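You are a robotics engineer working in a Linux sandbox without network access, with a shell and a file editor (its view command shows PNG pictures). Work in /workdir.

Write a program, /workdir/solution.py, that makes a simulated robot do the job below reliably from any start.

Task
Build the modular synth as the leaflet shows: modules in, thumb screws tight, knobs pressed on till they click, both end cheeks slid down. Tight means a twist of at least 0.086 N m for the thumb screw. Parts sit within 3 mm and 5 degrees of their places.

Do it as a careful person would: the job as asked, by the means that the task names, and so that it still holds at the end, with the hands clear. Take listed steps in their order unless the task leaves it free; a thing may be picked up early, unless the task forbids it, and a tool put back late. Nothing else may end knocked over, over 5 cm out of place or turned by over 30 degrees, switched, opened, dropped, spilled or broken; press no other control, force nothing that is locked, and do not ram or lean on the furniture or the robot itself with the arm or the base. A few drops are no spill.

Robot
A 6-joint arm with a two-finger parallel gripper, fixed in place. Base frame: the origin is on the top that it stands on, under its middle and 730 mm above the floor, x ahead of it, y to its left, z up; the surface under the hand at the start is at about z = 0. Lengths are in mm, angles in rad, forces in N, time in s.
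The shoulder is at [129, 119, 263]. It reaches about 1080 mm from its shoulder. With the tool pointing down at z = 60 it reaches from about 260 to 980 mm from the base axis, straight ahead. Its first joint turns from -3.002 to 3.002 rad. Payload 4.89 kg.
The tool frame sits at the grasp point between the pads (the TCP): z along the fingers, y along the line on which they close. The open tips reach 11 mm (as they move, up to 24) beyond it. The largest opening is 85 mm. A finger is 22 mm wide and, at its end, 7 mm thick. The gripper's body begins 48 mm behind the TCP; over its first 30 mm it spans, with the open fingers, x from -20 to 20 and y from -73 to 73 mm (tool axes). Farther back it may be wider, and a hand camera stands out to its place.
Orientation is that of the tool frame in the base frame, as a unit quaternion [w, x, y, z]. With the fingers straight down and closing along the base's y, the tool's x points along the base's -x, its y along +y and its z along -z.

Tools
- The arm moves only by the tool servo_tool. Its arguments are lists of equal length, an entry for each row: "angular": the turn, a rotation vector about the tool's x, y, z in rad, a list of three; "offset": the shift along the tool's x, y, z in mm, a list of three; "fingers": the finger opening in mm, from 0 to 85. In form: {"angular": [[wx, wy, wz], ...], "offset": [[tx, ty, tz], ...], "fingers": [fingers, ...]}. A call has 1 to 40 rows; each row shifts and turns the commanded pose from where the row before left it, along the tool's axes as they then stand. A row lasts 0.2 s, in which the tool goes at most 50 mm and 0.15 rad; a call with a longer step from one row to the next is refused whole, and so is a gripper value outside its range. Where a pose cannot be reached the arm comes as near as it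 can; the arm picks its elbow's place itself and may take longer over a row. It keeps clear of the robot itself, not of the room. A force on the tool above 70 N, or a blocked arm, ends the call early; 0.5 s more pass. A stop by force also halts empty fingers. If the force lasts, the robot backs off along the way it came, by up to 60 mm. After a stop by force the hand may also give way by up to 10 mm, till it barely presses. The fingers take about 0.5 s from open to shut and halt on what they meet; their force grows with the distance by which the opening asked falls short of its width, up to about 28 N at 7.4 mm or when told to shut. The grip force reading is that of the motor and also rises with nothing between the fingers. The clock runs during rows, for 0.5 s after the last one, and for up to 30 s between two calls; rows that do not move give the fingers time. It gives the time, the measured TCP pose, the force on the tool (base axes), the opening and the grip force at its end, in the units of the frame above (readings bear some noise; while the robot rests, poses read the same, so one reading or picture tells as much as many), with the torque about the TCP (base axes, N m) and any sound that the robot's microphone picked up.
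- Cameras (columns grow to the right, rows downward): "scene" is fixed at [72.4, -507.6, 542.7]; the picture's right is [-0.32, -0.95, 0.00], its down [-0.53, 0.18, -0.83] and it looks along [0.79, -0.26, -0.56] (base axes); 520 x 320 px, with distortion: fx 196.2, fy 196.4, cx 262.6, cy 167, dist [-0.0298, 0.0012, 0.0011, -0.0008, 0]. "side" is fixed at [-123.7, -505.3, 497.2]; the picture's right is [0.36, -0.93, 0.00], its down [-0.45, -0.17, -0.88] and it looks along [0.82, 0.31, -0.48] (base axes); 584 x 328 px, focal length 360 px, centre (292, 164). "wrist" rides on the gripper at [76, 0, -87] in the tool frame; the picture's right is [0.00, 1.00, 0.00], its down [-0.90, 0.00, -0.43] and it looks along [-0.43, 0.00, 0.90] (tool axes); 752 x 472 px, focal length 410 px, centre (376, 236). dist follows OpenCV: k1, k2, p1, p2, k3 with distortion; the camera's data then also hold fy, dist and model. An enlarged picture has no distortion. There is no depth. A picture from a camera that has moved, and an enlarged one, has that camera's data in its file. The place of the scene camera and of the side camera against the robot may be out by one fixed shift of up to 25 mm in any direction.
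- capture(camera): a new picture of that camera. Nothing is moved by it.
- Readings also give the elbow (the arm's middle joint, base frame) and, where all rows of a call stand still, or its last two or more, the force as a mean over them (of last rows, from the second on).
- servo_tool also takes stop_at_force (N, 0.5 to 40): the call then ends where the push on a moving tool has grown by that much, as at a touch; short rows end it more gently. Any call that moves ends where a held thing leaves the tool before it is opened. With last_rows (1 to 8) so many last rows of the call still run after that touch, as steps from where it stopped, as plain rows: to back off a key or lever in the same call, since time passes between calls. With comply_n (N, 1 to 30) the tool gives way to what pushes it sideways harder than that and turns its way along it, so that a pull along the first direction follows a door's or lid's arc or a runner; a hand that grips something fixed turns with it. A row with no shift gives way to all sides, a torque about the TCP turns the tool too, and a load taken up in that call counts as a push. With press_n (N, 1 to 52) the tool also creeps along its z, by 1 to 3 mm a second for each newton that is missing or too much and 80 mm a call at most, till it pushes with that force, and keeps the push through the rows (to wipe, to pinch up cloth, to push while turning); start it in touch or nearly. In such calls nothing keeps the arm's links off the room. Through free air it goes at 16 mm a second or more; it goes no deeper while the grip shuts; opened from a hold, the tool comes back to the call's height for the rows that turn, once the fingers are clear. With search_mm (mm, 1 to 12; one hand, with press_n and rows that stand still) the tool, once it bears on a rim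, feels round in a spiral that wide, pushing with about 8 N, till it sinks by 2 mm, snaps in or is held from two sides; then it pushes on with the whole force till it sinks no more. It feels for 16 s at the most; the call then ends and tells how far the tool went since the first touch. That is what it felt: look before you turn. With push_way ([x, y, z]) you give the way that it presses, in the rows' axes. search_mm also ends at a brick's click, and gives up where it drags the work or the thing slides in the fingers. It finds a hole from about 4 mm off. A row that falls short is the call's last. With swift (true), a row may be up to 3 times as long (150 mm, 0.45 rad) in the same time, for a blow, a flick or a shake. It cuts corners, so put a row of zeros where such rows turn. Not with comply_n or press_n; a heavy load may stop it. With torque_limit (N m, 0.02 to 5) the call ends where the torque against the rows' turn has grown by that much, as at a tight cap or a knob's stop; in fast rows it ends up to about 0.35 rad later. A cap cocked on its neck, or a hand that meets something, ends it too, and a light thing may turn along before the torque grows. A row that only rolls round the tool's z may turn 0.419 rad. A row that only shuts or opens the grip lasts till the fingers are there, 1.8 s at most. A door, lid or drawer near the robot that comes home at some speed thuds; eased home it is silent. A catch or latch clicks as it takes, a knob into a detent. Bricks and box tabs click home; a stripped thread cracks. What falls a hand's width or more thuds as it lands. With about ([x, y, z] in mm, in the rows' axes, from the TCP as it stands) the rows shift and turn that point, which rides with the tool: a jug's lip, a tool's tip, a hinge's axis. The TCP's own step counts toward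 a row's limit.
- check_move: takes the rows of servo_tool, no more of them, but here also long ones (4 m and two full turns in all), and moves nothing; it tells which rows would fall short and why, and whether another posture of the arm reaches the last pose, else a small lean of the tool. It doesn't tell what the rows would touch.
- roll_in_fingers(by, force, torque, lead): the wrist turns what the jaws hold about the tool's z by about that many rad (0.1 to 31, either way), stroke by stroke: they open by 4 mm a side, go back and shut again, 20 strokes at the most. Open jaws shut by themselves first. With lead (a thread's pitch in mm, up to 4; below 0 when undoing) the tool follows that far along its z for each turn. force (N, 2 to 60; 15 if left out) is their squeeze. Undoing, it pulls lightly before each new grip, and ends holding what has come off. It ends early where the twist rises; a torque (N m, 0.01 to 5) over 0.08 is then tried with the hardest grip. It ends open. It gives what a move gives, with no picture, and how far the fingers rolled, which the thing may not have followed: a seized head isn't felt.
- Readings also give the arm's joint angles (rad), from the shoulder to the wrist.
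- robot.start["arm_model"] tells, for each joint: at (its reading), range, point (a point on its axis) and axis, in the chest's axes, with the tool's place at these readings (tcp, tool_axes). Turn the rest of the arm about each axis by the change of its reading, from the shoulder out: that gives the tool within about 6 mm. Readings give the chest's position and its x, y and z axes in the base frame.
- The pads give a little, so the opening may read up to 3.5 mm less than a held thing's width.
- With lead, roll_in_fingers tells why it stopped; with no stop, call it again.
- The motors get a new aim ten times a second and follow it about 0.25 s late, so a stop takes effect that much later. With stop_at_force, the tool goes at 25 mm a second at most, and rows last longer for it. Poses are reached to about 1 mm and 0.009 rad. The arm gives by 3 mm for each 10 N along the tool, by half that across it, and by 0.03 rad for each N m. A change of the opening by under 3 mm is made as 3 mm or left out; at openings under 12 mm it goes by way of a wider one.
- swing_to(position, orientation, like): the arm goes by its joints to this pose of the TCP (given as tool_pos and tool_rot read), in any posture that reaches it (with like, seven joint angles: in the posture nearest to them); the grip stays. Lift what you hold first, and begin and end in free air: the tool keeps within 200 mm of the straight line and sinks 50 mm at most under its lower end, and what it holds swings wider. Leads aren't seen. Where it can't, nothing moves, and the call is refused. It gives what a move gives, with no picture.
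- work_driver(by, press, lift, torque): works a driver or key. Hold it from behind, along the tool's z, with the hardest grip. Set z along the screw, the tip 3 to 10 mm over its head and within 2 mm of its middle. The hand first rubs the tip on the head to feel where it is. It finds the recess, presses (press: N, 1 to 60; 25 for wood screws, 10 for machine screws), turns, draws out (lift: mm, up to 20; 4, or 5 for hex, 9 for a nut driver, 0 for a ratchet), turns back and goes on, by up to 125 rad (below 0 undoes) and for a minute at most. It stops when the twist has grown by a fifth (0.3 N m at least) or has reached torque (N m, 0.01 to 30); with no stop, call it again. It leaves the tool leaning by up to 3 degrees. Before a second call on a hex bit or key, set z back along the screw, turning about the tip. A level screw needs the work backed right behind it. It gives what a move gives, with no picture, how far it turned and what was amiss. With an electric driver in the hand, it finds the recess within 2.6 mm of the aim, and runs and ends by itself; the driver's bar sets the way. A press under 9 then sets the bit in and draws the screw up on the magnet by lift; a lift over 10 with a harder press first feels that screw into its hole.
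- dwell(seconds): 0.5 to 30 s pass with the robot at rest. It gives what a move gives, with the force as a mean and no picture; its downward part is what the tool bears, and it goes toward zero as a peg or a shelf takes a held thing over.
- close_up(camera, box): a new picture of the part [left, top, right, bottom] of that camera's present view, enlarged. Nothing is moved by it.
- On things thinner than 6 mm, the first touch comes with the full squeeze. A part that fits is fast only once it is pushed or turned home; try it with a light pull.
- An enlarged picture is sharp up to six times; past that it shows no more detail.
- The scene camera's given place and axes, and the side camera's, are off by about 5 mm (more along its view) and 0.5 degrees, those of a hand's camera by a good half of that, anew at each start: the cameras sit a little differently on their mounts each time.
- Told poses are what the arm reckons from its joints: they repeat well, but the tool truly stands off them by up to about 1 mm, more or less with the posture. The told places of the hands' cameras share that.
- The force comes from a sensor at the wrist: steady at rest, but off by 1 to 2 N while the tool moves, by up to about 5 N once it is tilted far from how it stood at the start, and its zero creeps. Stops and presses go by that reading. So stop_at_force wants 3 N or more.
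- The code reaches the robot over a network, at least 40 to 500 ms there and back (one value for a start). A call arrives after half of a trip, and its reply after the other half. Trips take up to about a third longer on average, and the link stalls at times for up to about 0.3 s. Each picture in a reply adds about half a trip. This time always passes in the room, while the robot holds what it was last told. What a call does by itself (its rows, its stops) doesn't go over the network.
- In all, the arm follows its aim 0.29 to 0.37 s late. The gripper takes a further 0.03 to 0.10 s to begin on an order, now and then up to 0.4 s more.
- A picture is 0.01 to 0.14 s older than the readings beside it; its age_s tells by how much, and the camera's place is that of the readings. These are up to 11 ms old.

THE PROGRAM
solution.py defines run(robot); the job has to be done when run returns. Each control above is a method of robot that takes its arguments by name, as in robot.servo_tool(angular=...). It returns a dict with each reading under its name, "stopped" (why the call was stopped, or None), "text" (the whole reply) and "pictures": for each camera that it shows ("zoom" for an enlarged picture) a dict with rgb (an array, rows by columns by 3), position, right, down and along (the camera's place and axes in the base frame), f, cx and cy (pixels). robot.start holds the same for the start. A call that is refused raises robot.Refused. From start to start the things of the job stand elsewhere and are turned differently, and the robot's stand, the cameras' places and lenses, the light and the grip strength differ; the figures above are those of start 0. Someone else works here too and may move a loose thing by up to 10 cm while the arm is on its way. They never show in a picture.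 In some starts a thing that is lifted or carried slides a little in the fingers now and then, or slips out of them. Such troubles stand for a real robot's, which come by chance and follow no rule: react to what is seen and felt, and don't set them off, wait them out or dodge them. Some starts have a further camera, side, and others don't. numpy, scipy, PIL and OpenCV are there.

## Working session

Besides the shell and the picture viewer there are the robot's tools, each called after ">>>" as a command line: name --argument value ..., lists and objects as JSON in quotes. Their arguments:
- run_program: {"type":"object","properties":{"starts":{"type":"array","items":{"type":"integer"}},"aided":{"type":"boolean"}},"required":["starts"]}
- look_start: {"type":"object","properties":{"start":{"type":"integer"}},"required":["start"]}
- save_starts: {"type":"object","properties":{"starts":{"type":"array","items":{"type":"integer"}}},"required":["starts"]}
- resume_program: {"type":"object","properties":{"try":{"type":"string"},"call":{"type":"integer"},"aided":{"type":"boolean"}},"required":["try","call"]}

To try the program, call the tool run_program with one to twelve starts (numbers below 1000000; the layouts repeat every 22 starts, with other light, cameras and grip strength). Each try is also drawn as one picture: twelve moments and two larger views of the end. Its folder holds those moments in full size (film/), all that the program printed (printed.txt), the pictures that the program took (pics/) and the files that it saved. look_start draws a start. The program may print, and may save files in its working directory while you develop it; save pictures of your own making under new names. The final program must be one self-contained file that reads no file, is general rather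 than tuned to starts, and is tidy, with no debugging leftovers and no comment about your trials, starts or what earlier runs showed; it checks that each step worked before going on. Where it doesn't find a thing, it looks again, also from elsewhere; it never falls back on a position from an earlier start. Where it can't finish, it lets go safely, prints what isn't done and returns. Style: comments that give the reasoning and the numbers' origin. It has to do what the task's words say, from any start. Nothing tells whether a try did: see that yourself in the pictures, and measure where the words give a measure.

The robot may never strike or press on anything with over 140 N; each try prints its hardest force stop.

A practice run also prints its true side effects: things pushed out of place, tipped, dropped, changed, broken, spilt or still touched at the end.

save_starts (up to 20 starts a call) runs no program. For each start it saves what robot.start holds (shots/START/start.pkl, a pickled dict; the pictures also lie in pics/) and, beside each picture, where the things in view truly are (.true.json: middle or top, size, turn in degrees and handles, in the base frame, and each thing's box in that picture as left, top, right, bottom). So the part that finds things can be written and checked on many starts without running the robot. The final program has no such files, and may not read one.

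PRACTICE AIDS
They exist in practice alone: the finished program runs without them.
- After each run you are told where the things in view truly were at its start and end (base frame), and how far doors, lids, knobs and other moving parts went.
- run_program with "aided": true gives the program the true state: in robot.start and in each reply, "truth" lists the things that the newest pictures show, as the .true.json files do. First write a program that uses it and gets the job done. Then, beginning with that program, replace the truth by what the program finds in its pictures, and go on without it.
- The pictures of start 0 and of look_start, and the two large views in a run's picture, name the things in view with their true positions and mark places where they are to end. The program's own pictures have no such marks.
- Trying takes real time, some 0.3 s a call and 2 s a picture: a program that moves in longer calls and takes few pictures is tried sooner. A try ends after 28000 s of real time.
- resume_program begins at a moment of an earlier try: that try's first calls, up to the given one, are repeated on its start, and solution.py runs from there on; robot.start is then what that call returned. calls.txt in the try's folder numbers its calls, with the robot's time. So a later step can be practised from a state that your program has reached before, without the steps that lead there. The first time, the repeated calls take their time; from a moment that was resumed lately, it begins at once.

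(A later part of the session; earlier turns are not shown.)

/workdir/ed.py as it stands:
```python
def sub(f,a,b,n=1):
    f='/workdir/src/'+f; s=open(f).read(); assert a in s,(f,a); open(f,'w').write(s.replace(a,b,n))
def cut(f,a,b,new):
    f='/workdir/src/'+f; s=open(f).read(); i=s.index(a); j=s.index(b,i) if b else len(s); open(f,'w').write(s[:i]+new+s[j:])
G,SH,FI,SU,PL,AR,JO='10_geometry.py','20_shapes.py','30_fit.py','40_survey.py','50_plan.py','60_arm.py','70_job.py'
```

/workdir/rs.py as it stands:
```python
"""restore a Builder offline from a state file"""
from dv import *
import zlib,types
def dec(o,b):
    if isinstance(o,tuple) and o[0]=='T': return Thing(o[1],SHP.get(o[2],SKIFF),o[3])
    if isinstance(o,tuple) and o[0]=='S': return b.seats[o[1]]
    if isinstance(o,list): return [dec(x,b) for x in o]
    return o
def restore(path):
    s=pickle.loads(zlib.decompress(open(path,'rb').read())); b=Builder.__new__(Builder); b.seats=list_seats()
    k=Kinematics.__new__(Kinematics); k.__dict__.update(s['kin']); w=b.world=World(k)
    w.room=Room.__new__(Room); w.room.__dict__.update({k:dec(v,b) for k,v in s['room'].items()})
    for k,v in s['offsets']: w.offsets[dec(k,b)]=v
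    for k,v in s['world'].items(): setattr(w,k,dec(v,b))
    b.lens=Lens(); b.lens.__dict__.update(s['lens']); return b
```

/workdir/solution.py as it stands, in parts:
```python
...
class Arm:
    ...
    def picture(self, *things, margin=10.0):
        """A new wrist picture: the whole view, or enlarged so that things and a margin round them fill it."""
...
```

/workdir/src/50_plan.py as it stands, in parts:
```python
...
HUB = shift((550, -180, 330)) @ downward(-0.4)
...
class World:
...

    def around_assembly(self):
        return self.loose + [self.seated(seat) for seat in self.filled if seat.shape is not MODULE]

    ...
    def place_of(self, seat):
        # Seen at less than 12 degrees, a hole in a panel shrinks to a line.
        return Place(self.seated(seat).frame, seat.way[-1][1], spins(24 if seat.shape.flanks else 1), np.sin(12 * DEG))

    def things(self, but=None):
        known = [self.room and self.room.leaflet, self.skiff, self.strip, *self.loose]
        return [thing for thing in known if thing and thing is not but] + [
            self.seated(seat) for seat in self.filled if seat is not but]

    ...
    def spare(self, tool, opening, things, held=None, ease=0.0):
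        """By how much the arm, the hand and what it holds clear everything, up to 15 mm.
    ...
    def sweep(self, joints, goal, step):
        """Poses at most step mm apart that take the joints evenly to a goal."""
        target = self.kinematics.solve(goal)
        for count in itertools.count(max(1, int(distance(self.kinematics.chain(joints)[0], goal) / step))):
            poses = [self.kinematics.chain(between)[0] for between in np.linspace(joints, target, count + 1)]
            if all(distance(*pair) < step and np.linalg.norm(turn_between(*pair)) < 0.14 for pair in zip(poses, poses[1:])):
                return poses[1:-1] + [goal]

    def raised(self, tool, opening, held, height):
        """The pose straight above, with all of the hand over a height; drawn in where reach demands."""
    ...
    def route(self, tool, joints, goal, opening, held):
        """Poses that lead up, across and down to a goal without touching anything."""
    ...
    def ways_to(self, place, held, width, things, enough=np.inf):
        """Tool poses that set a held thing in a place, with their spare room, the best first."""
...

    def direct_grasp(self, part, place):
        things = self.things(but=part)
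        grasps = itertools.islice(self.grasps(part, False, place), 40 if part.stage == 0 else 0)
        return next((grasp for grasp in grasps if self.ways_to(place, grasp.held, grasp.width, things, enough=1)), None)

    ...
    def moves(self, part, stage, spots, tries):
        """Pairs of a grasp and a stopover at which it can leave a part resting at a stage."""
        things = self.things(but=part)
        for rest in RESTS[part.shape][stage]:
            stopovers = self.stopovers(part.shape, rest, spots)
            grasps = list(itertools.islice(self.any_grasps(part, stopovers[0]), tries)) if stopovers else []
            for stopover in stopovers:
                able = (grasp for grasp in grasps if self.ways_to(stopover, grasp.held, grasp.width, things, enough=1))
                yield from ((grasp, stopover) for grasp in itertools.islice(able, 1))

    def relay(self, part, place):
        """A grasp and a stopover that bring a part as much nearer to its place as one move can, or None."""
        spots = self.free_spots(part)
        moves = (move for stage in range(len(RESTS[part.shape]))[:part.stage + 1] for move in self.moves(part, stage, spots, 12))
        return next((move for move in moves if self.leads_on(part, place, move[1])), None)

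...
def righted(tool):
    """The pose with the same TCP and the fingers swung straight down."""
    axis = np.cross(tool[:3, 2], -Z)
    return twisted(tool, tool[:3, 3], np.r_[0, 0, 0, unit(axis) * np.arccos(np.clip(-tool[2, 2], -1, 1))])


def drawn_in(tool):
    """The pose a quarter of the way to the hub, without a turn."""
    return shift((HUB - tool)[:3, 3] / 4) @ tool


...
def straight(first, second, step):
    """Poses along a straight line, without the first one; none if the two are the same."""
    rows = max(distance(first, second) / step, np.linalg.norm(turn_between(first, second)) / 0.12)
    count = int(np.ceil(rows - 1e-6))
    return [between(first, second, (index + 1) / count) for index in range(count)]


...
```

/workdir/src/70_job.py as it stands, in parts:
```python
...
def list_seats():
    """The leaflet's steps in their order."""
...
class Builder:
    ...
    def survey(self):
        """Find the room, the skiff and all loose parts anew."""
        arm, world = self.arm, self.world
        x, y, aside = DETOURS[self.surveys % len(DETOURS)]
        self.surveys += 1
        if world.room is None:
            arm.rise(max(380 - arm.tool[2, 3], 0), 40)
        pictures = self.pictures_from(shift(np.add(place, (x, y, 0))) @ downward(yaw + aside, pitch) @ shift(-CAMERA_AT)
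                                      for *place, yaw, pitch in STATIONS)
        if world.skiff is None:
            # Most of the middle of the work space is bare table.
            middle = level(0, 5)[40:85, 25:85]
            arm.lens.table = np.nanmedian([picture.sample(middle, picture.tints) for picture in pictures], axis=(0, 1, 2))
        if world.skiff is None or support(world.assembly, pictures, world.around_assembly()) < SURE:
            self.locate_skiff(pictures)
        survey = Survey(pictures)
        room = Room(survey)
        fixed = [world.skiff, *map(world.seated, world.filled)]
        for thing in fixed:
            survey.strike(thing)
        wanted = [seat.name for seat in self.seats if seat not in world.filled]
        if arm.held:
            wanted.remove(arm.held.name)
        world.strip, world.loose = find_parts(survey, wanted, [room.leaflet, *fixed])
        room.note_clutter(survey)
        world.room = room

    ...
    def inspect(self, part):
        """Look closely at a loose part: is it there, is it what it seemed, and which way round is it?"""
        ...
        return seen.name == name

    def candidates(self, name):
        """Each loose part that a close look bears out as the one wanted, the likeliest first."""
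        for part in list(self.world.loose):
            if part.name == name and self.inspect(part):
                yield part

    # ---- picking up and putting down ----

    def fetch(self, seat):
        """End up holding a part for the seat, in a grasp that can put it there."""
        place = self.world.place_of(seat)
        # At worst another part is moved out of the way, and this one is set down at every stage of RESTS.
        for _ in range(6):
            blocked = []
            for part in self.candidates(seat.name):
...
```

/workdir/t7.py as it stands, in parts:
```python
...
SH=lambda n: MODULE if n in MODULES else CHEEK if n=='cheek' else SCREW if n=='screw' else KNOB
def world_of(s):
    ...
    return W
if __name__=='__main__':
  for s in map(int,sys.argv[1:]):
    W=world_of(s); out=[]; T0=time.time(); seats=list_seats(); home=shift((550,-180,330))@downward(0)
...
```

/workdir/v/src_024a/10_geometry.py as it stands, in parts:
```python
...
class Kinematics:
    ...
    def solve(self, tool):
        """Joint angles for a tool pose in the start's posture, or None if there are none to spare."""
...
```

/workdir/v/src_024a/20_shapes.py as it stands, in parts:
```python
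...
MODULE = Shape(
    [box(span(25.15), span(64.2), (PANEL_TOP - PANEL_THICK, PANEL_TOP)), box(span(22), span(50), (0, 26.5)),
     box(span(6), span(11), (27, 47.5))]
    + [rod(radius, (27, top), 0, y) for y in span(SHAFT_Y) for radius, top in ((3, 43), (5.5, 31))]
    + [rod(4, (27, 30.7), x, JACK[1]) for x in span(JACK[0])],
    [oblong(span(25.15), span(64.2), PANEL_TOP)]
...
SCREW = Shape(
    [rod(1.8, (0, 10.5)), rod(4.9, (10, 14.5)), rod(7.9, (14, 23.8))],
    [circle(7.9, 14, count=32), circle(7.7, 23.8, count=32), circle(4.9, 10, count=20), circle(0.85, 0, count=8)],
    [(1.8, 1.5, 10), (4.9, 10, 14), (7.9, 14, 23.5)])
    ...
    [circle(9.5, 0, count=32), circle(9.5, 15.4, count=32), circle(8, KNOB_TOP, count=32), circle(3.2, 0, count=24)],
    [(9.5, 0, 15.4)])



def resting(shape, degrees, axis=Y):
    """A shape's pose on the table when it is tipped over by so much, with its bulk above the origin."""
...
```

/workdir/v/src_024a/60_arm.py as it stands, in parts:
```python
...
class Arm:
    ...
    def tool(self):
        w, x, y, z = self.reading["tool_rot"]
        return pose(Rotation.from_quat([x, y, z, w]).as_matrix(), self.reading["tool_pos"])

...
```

```bash
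cd /workdir && cat > /tmp/e.py <<'EOF'
from ed import *
cut(JO,'''    def candidates(self, name):''','''    # ---- picking up''','''    def candidates(self, name):
        """The loose parts that a close look bears out as the kind wanted, the likeliest first.

        There are no more of them than empty seats; any further likeness belongs to something else.
        """
        parts = (part for part in list(self.world.loose) if part.name == name and self.inspect(part))
        return itertools.islice(parts, self.world.wanted(self.seats).count(name))

''')
sub(JO,'''wanted = [seat.name for seat in self.seats if seat not in world.filled]''','''wanted = world.wanted(self.seats)''')
sub(PL,'''    def around_assembly(self):''','''    def wanted(self, seats):
        return [seat.name for seat in seats if seat not in self.filled]

    def around_assembly(self):''')
sub(SH,'''[(9.5, 0, 15.4)])



def''','''[(9.5, 0, 15.4)])


def''')
EOF
./py /tmp/e.py; cat build.py; ls data | tr '\n' ' '; (./py t7.py 0 1 2 3 4 5 6 7 8 9 10 > /tmp/o1 &  ./py t7.py 11 12 13 14 15 16 17 18 19 20 21 > /tmp/o2; wait); cat /tmp/o1 /tmp/o2
```

```text
"""build.py [final | only=N | state=path]"""
import sys,glob,base64,pickle,re
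src=''.join(open(f).read() for f in sorted(glob.glob('/workdir/src/*.py')))
a=dict(x.split('=') if '=' in x else (x,1) for x in sys.argv[1:])
if 'final' not in a:
    st=start=None
    if 'state' in a:
        st=base64.b64encode(open(a['state'],'rb').read()).decode()
        s=pickle.load(open('/workdir/shots/0/start.pkl','rb')); w=dict(s['pictures']['wrist']); import numpy as np; w['rgb']=w['rgb'][:2,:2]
        start=base64.b64encode(pickle.dumps(dict(arm_model=s['arm_model'],pictures={'wrist':w}))).decode()
    names=[n for n in re.findall(r'    def (\w+)\(',src[src.index('class Builder'):]) if n not in ('__init__','travel','aim','pictures_from','look_at','candidates','at','review','work','find_view')]
    src+=f"\n_STATE={st!r}\n_START={start!r}\n_ONLY={int(a.get('only',0))}\n_WRAP={names!r}\n"+open('/workdir/dev_tail.py').read()
open('/workdir/solution.py','w').write(src); compile(src,'s','exec')
cal.pkl log0.pkl log1.pkl log10.pkl log11.pkl log12.pkl log2.pkl log3.pkl log4.pkl log5.pkl log6.pkl log7.pkl log8.pkl log9.pkl reach.pkl st0_121.pkl world0.pkl world1.pkl world10.pkl world11.pkl world12.pkl world2.pkl world3.pkl world4.pkl world5.pkl world6.pkl world7.pkl world8.pkl world9.pkl 0 osc:0 fil:6 env:0 amp:0 scr:54 scr:12e>54 scr:45>54 scr:35 red:0 red:6 yel:0 yel:0 blu:6 blu:25a>0 whi:24 whi:0 che:0 che:0 8
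1 osc:0 fil:37a>0 env:0 amp:0 scr:35 scr:45 scr:24e>54 scr:54 red:0 red:40a>0 yel:0 yel:0 blu:0 blu:0 whi:0 whi:0 che:0 che:24 9
2 osc:0 fil:54 env:24 amp:0 scr:6ae>54 scr:45 scr:35>54 scr:45 red:0 red:0 yel:0 yel:0 blu:0 blu:0 whi:36a>0 whi:0 che:0 che:0 9
3 osc:0 fil:24 env:0 amp:0 scr:35 scr:45 scr:6>54 scr:45>54 red:0 red:0 yel:0 yel:35 blu:6 blu:0 whi:45 whi:0 che:45a>0 che:0 7
4 osc:0 fil:0 env:0 amp:0 scr:54 scr:35>54 scr:54>54 scr:45a>54 red:0 red:0 yel:24 yel:0 blu:24 blu:0 whi:0 whi:0 che:0 che:0 7
5 osc:0 fil:6a>0 env:0 amp:0 scr:35 scr:45 scr:24>54 scr:24ae>54 red:0 red:24 yel:0 yel:24 blu:0 blu:0 whi:0 whi:0 che:6 che:0 7
6 osc:0 fil:54a>0 env:35a>0 amp:0 scr:24>54 scr:12NOROUTE>54 scr:54>54 scr:35>54 red:35 red:0 yel:0 yel:0 blu:0 blu:0 whi:0 whi:0 che:0 che:0 9
7 osc:0 fil:0 env:0 amp:0 scr:35a>54 scr:54 scr:45 scr:24>54 red:0 red:37a>0 yel:0 yel:0 blu:0 blu:12 whi:0 whi:0 che:12 che:0 8
8 osc:0 fil:12 env:6 amp:0 scr:24>35 scr:54 scr:45>35 scr:35>35 red:0 red:35 yel:24 yel:0 blu:0 blu:0 whi:0 whi:0 che:0 che:0 6
9 osc:0 fil:0 env:45a>0 amp:0 scr:0 scr:24>45 scr:24>45 scr:24>45 red:6 red:6 yel:0 yel:24 blu:6 blu:0 whi:0 whi:6 che:0 che:0 9
10 osc:0 fil:24 env:0 amp:35 scr:0 scr:45>54 scr:54>54 scr:12e>54 red:0 red:0 yel:0 yel:35 blu:0 blu:0 whi:0 whi:0 che:0 che:0 8
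11 osc:0 fil:0 env:35 amp:0 scr:54 scr:35>54 scr:35 scr:35e>54 red:0 red:24 yel:0 yel:0 blu:24 blu:6 whi:0 whi:24 che:0 che:0 6
12 osc:0 fil:0 env:45a>0 amp:0 scr:0>54 scr:54 scr:54 scr:35>54 red:35 red:0 yel:0 yel:0 blu:12 blu:6 whi:24 whi:0 che:0 che:0 8Traceback (most recent call last):
  File "/workdir/t7.py", line 15, in <module>
    W=world_of(s); out=[]; T0=time.time(); seats=list_seats(); home=shift((550,-180,330))@downward(0)
  File "/workdir/t7.py", line 5, in world_of
    d=pickle.load(open(f'data/world{s}.pkl','rb')); st=pickle.load(open(f'shots/{s}/start.pkl','rb'))
                  ~~~~^^^^^^^^^^^^^^^^^^^^^^^^^^^
FileNotFoundError: [Errno 2] No such file or directory: 'data/world13.pkl'
```

```bash
cd /workdir && cat > /tmp/t.py <<'EOF'
from t7 import *
W=world_of(6); seats=list_seats(); home=HUB
W.loose=[p for p in W.loose if p.shape is not MODULE]; W.filled=seats[:4]
sc=[p for p in W.loose if p.shape is SCREW]; W.loose.remove(sc[0]); W.filled.append(seats[4]); part=sc[1]; print(part.middle)
g,pl=W.relay(part,W.place_of(seats[5])); W.loose.remove(part)
print(g.tool[:3,3],g.hover[:3,3],g.lifted[:3,3],g.tool[:3,2],g.tool[:3,0],W.kinematics.solve(g.lifted))
for a,b,o,h in ((home,g.hover,g.opening,None),(g.lifted,home,g.width,g.held)):
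    try: print(len(W.route(a,W.kinematics.solve(a),b,o,h)))
    except Blocked as e:
        print(e); things=W.things()
        for height in (90,170,280):
            f,l=(W.raised(e,o,h,height) for e in (a,b)); print(f is not None and f[:3,3],l is not None and l[:3,3])
            if f is None or l is None: continue
            print([round(W.spare(r,o,things,h,5),1) for r in straight(a,f,30)],[round(W.spare(r,o,things,h,5),1) for r in straight(l,b,22)])
            for stops in ([l],[righted(l),l],[righted(f),righted(l),l],[drawn_in(f),drawn_in(l),l],[drawn_in(f),HUB,drawn_in(l),l]):
                st=[W.kinematics.solve(s) for s in [f,*stops]]
                if any(s is None for s in st): print('none'); continue
                print([round(W.spare(r,o,things,h,9),1) for s,e in zip(st,stops) for r in W.sweep(s,e,45)])
EOF
./py /tmp/t.py
```

```text
[ 424.62 -547.7     8.  ]
[ 422.05 -560.51   26.68] [ 418.57 -577.84  109.82] [ 419.18 -574.78  108.15] [ 0.04  0.2  -0.98] [0.19 0.96 0.21] [-1.25  0.72  1.45  1.98  1.47  0.51]
there is no free way for the arm
[ 550. -180.  330.] [ 418.57 -577.84  114.7 ]
[] [np.float64(0.6)]
[15.0, 15.0, 15.0, 15.0, 15.0, 15.0, 15.0, 15.0, 15.0, 15.0, np.float64(-2.7), np.float64(0.1)]
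[15.0, 15.0, 15.0, 15.0, 15.0, 15.0, 15.0, 15.0, 15.0, 15.0, np.float64(0.3), np.float64(-2.3), np.float64(-1.4), np.float64(0.1)]
[15.0, 15.0, 15.0, 15.0, 15.0, 15.0, 15.0, 15.0, 15.0, 15.0, 15.0, np.float64(0.3), np.float64(-2.3), np.float64(-1.4), np.float64(0.1)]
[15.0, 15.0, 15.0, 15.0, 15.0, 15.0, 15.0, 15.0, 15.0, 15.0, 15.0, 15.0, np.float64(-4.6), np.float64(0.1)]
[15.0, 15.0, 15.0, 15.0, 15.0, 15.0, 15.0, 15.0, 15.0, 15.0, 15.0, 15.0, 15.0, np.float64(-4.6), np.float64(0.1)]
[ 550. -180.  330.] [ 418.57 -577.84  194.7 ]
[] [np.float64(3.3), np.float64(2.1), np.float64(-0.9), np.float64(0.6)]
[15.0, 15.0, 15.0, 15.0, 15.0, 15.0, 15.0, 15.0, 15.0, 15.0, np.float64(4.7)]
[15.0, 15.0, 15.0, 15.0, 15.0, 15.0, 15.0, 15.0, 15.0, 15.0, np.float64(7.7), np.float64(4.8), np.float64(4.7)]
[15.0, 15.0, 15.0, 15.0, 15.0, 15.0, 15.0, 15.0, 15.0, 15.0, 15.0, np.float64(7.7), np.float64(4.8), np.float64(4.7)]
[15.0, 15.0, 15.0, 15.0, 15.0, 15.0, 15.0, 15.0, 15.0, 15.0, 15.0, 15.0, 15.0, np.float64(4.7)]
[15.0, 15.0, 15.0, 15.0, 15.0, 15.0, 15.0, 15.0, 15.0, 15.0, 15.0, 15.0, 15.0, 15.0, np.float64(4.7)]
[ 550. -180.  330.] [ 418.57 -577.84  304.7 ]
[] [np.float64(6.7), np.float64(6.7), np.float64(6.7), np.float64(6.7), np.float64(4.9), np.float64(3.7), np.float64(2.0), np.float64(-0.9), np.float64(0.6)]
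[15.0, 15.0, 15.0, 15.0, 15.0, 15.0, 15.0, 15.0, 15.0, 15.0, np.float64(6.7)]
[15.0, 15.0, 15.0, 15.0, 15.0, 15.0, 15.0, 15.0, 15.0, 15.0, 15.0, 15.0, np.float64(6.7)]
[15.0, 15.0, 15.0, 15.0, 15.0, 15.0, 15.0, 15.0, 15.0, 15.0, 15.0, 15.0, 15.0, np.float64(6.7)]
[15.0, 15.0, 15.0, 15.0, 15.0, 15.0, 15.0, 15.0, 15.0, 15.0, 15.0, 15.0, 15.0, np.float64(6.7)]
[15.0, 15.0, 15.0, 15.0, 15.0, 15.0, 15.0, 15.0, 15.0, 15.0, 15.0, 15.0, 15.0, 15.0, np.float64(6.7)]
13
```

```bash
cd /workdir && cat > /tmp/e.py <<'EOF'
from ed import *
sub(PL,'''    def direct_grasp(self, part, place):''','''    def serves(self, grasp, place, things):
        """Whether the arm can get to a grasp, and with it can set the part in a place."""
        with contextlib.suppress(Blocked):
            return (self.ways_to(place, grasp.held, grasp.width, things, enough=1)
                    and self.route(HUB, self.kinematics.solve(HUB), grasp.hover, grasp.opening, None))
        return False

    def direct_grasp(self, part, place):''')
sub(PL,'''if self.ways_to(place, grasp.held, grasp.width, things, enough=1)), None)''','''if self.serves(grasp, place, things)), None)''')
sub(PL,'''if self.ways_to(stopover, grasp.held, grasp.width, things, enough=1))''','''if self.serves(grasp, stopover, things))''')
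EOF
./py /tmp/e.py; cat > t20.py <<'EOF'
# planner test on first states of runs
import t7
from rs import *
src=open('t7.py').read()
def world_of(run):
    W=restore(sorted(glob.glob(f'runs/{run}/state_*'))[1]).world; W.filled=[]; W.offsets.clear(); return W
exec(src[src.index("if __name__"):].replace('map(int,sys.argv[1:])','sys.argv[1:]'))
EOF
(./py t7.py 5 6 > /tmp/o1; ./py t13.py 3 5 7 >> /tmp/o1 &  ./py t20.py $(cd runs; ls -d 022_*) > /tmp/o2; wait); cat /tmp/o1 /tmp/o2
```

```text
5 osc:0 fil:6a>0 env:0 amp:0 scr:35 scr:45 scr:24>54 scr:24ae>54 red:0 red:24 yel:0 yel:24 blu:0 blu:0 whi:0 whi:0 che:6 che:0 8
6 osc:0 fil:54a>0 env:35a>0 amp:0 scr:24>54 scr:24e>54 scr:54>54 scr:35>54 red:35 red:0 yel:0 yel:0 blu:0 blu:0 whi:0 whi:0 che:0 che:0 10
3 osc83:35/48d1>s0 ok(2s)
3 fil134:12/36d11>s1 35/48d1>s0 ok(4s)
3 env134:0/35d12>s1 35/48d1>s0 ok(4s)
3 scr180:54/38d11>s0 ok(1s)
3 scr180:54/37d9>s0 ok(1s)
3 scr180:54/36d8>s0 ok(1s)
3 yel180:35/55d10>s1 35a/55d8>s0 ok(3s)
3 yel180:35/55d10>s1 35a/55d8>s0 ok(3s)
3 che180:FAIL[ 918. -520.](2s)
3 che90:35/55d1>s1 35/55d4>s0 ok(1s)
5 fil134:24a/41d13>s1 35/48d1>s0 ok(5s)
5 env83:45/38d1>s0 ok(1s)
5 amp83:35/48d1>s0 ok(1s)
5 red180:35/55d10>s1 37a/55d8>s0 ok(3s)
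5 yel90:6/6d1>s1 37a/55d8>s0 ok(3s)
5 blu180:35/55d11>s1 37a/55d8>s0 ok(3s)
7 osc134:0/35d12>s1 35/48d1>s0 ok(2s)
7 fil180:0/46d11>s2 0/35d12>s1 35/48d1>s0 ok(6s)
7 env134:6/35d12>s1 35/48d1>s0 ok(2s)
7 scr180:24/24d1>s1 54/39d11>s0 ok(2s)
7 scr180:54/37d8>s0 ok(1s)
7 blu90:35/55d8>s0 ok(1s)
7 whi180:35/55d11>s1 35/55d8>s0 ok(2s)
7 che90:35/55d1>s1 35/55d4>s0 ok(1s)
022_start13 osc:none fil:12 env:0 amp:0 scr:35 scr:54>54 scr:54 scr:45e>54 red:24 red:0 yel:0 yel:0 blu:0 blu:0 whi:0 whi:0 che:35a>0 che:0 8
022_start14 osc:none fil:0 env:35a>0 amp:0 scr:24>54 scr:24>54 scr:45 scr:24>54 red:24 red:24 yel:0 yel:0 blu:9a>0 blu:0 whi:6 whi:24 che:0 che:0 10
022_start15 osc:none fil:0 env:0 amp:0 scr:54 scr:6e>54 scr:24e>54 scr:35 red:12 red:12 yel:0 yel:12 blu:24 blu:0 whi:0 whi:0 che:0 che:0 7
022_start16 osc:none fil:6 env:54 amp:0 scr:12a>35 scr:35>35 scr:12>35 scr:54>35 red:0 red:12 yel:0 yel:37a>0 blu:0 blu:0 whi:0 whi:6 che:0 che:0 9
022_start17 osc:none fil:14a>0 env:35a>0 amp:0 scr:54 scr:45>54 scr:24e>54 scr:54 red:24 red:0 yel:0 yel:0 blu:0 blu:24 whi:0 whi:35 che:0 che:0 8
022_start18 osc:none fil:0 env:0 amp:0 scr:45>54 scr:35e>54 scr:35>54 scr:54e>54 red:0 red:0 yel:0 yel:6 blu:0 blu:6 whi:0 whi:6 che:0 che:0 7
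022_start19 osc:none fil:0 env:54 amp:0 scr:35 scr:12>54 scr:54 scr:54 red:0 red:12 yel:0 yel:28a>0 blu:0 blu:0 whi:6 whi:24 che:6 che:6 8
022_start20 osc:none fil:0 env:45 amp:0 scr:54 scr:24>35 scr:45 scr:24>35 red:0 red:0 yel:0 yel:0 blu:0 blu:22a>0(4s) whi:0 whi:12 che:0 che:0 10
```

```bash
cd /workdir && cat > src/00_head.py <<'EOF'
"""Builds the modular synth: four modules, four thumb screws, eight knobs and two end cheeks.

Only the wrist camera is used. An overview from ten places finds the parts by their colours; each one is
then measured from close by, by laying the edges of its known shape on the picture. A planner picks a
grasp that also works at the part's seat, and where there is none, it first sets the part down in a free
place. Part and seat are measured together just before they meet, the last millimetres go by touch, and
every step is checked before the next one begins. After any mishap the table is looked over anew.
"""

EOF
python build.py final && python -m pyflakes solution.py 2>&1 | head; awk 'length>140' solution.py | wc -l; awk 'length>120' solution.py | wc -l; python build.py; rm -rf v/src_024; cp -r src v/src_024
```

```text
python3.13: No module named pyflakes
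5
41
```

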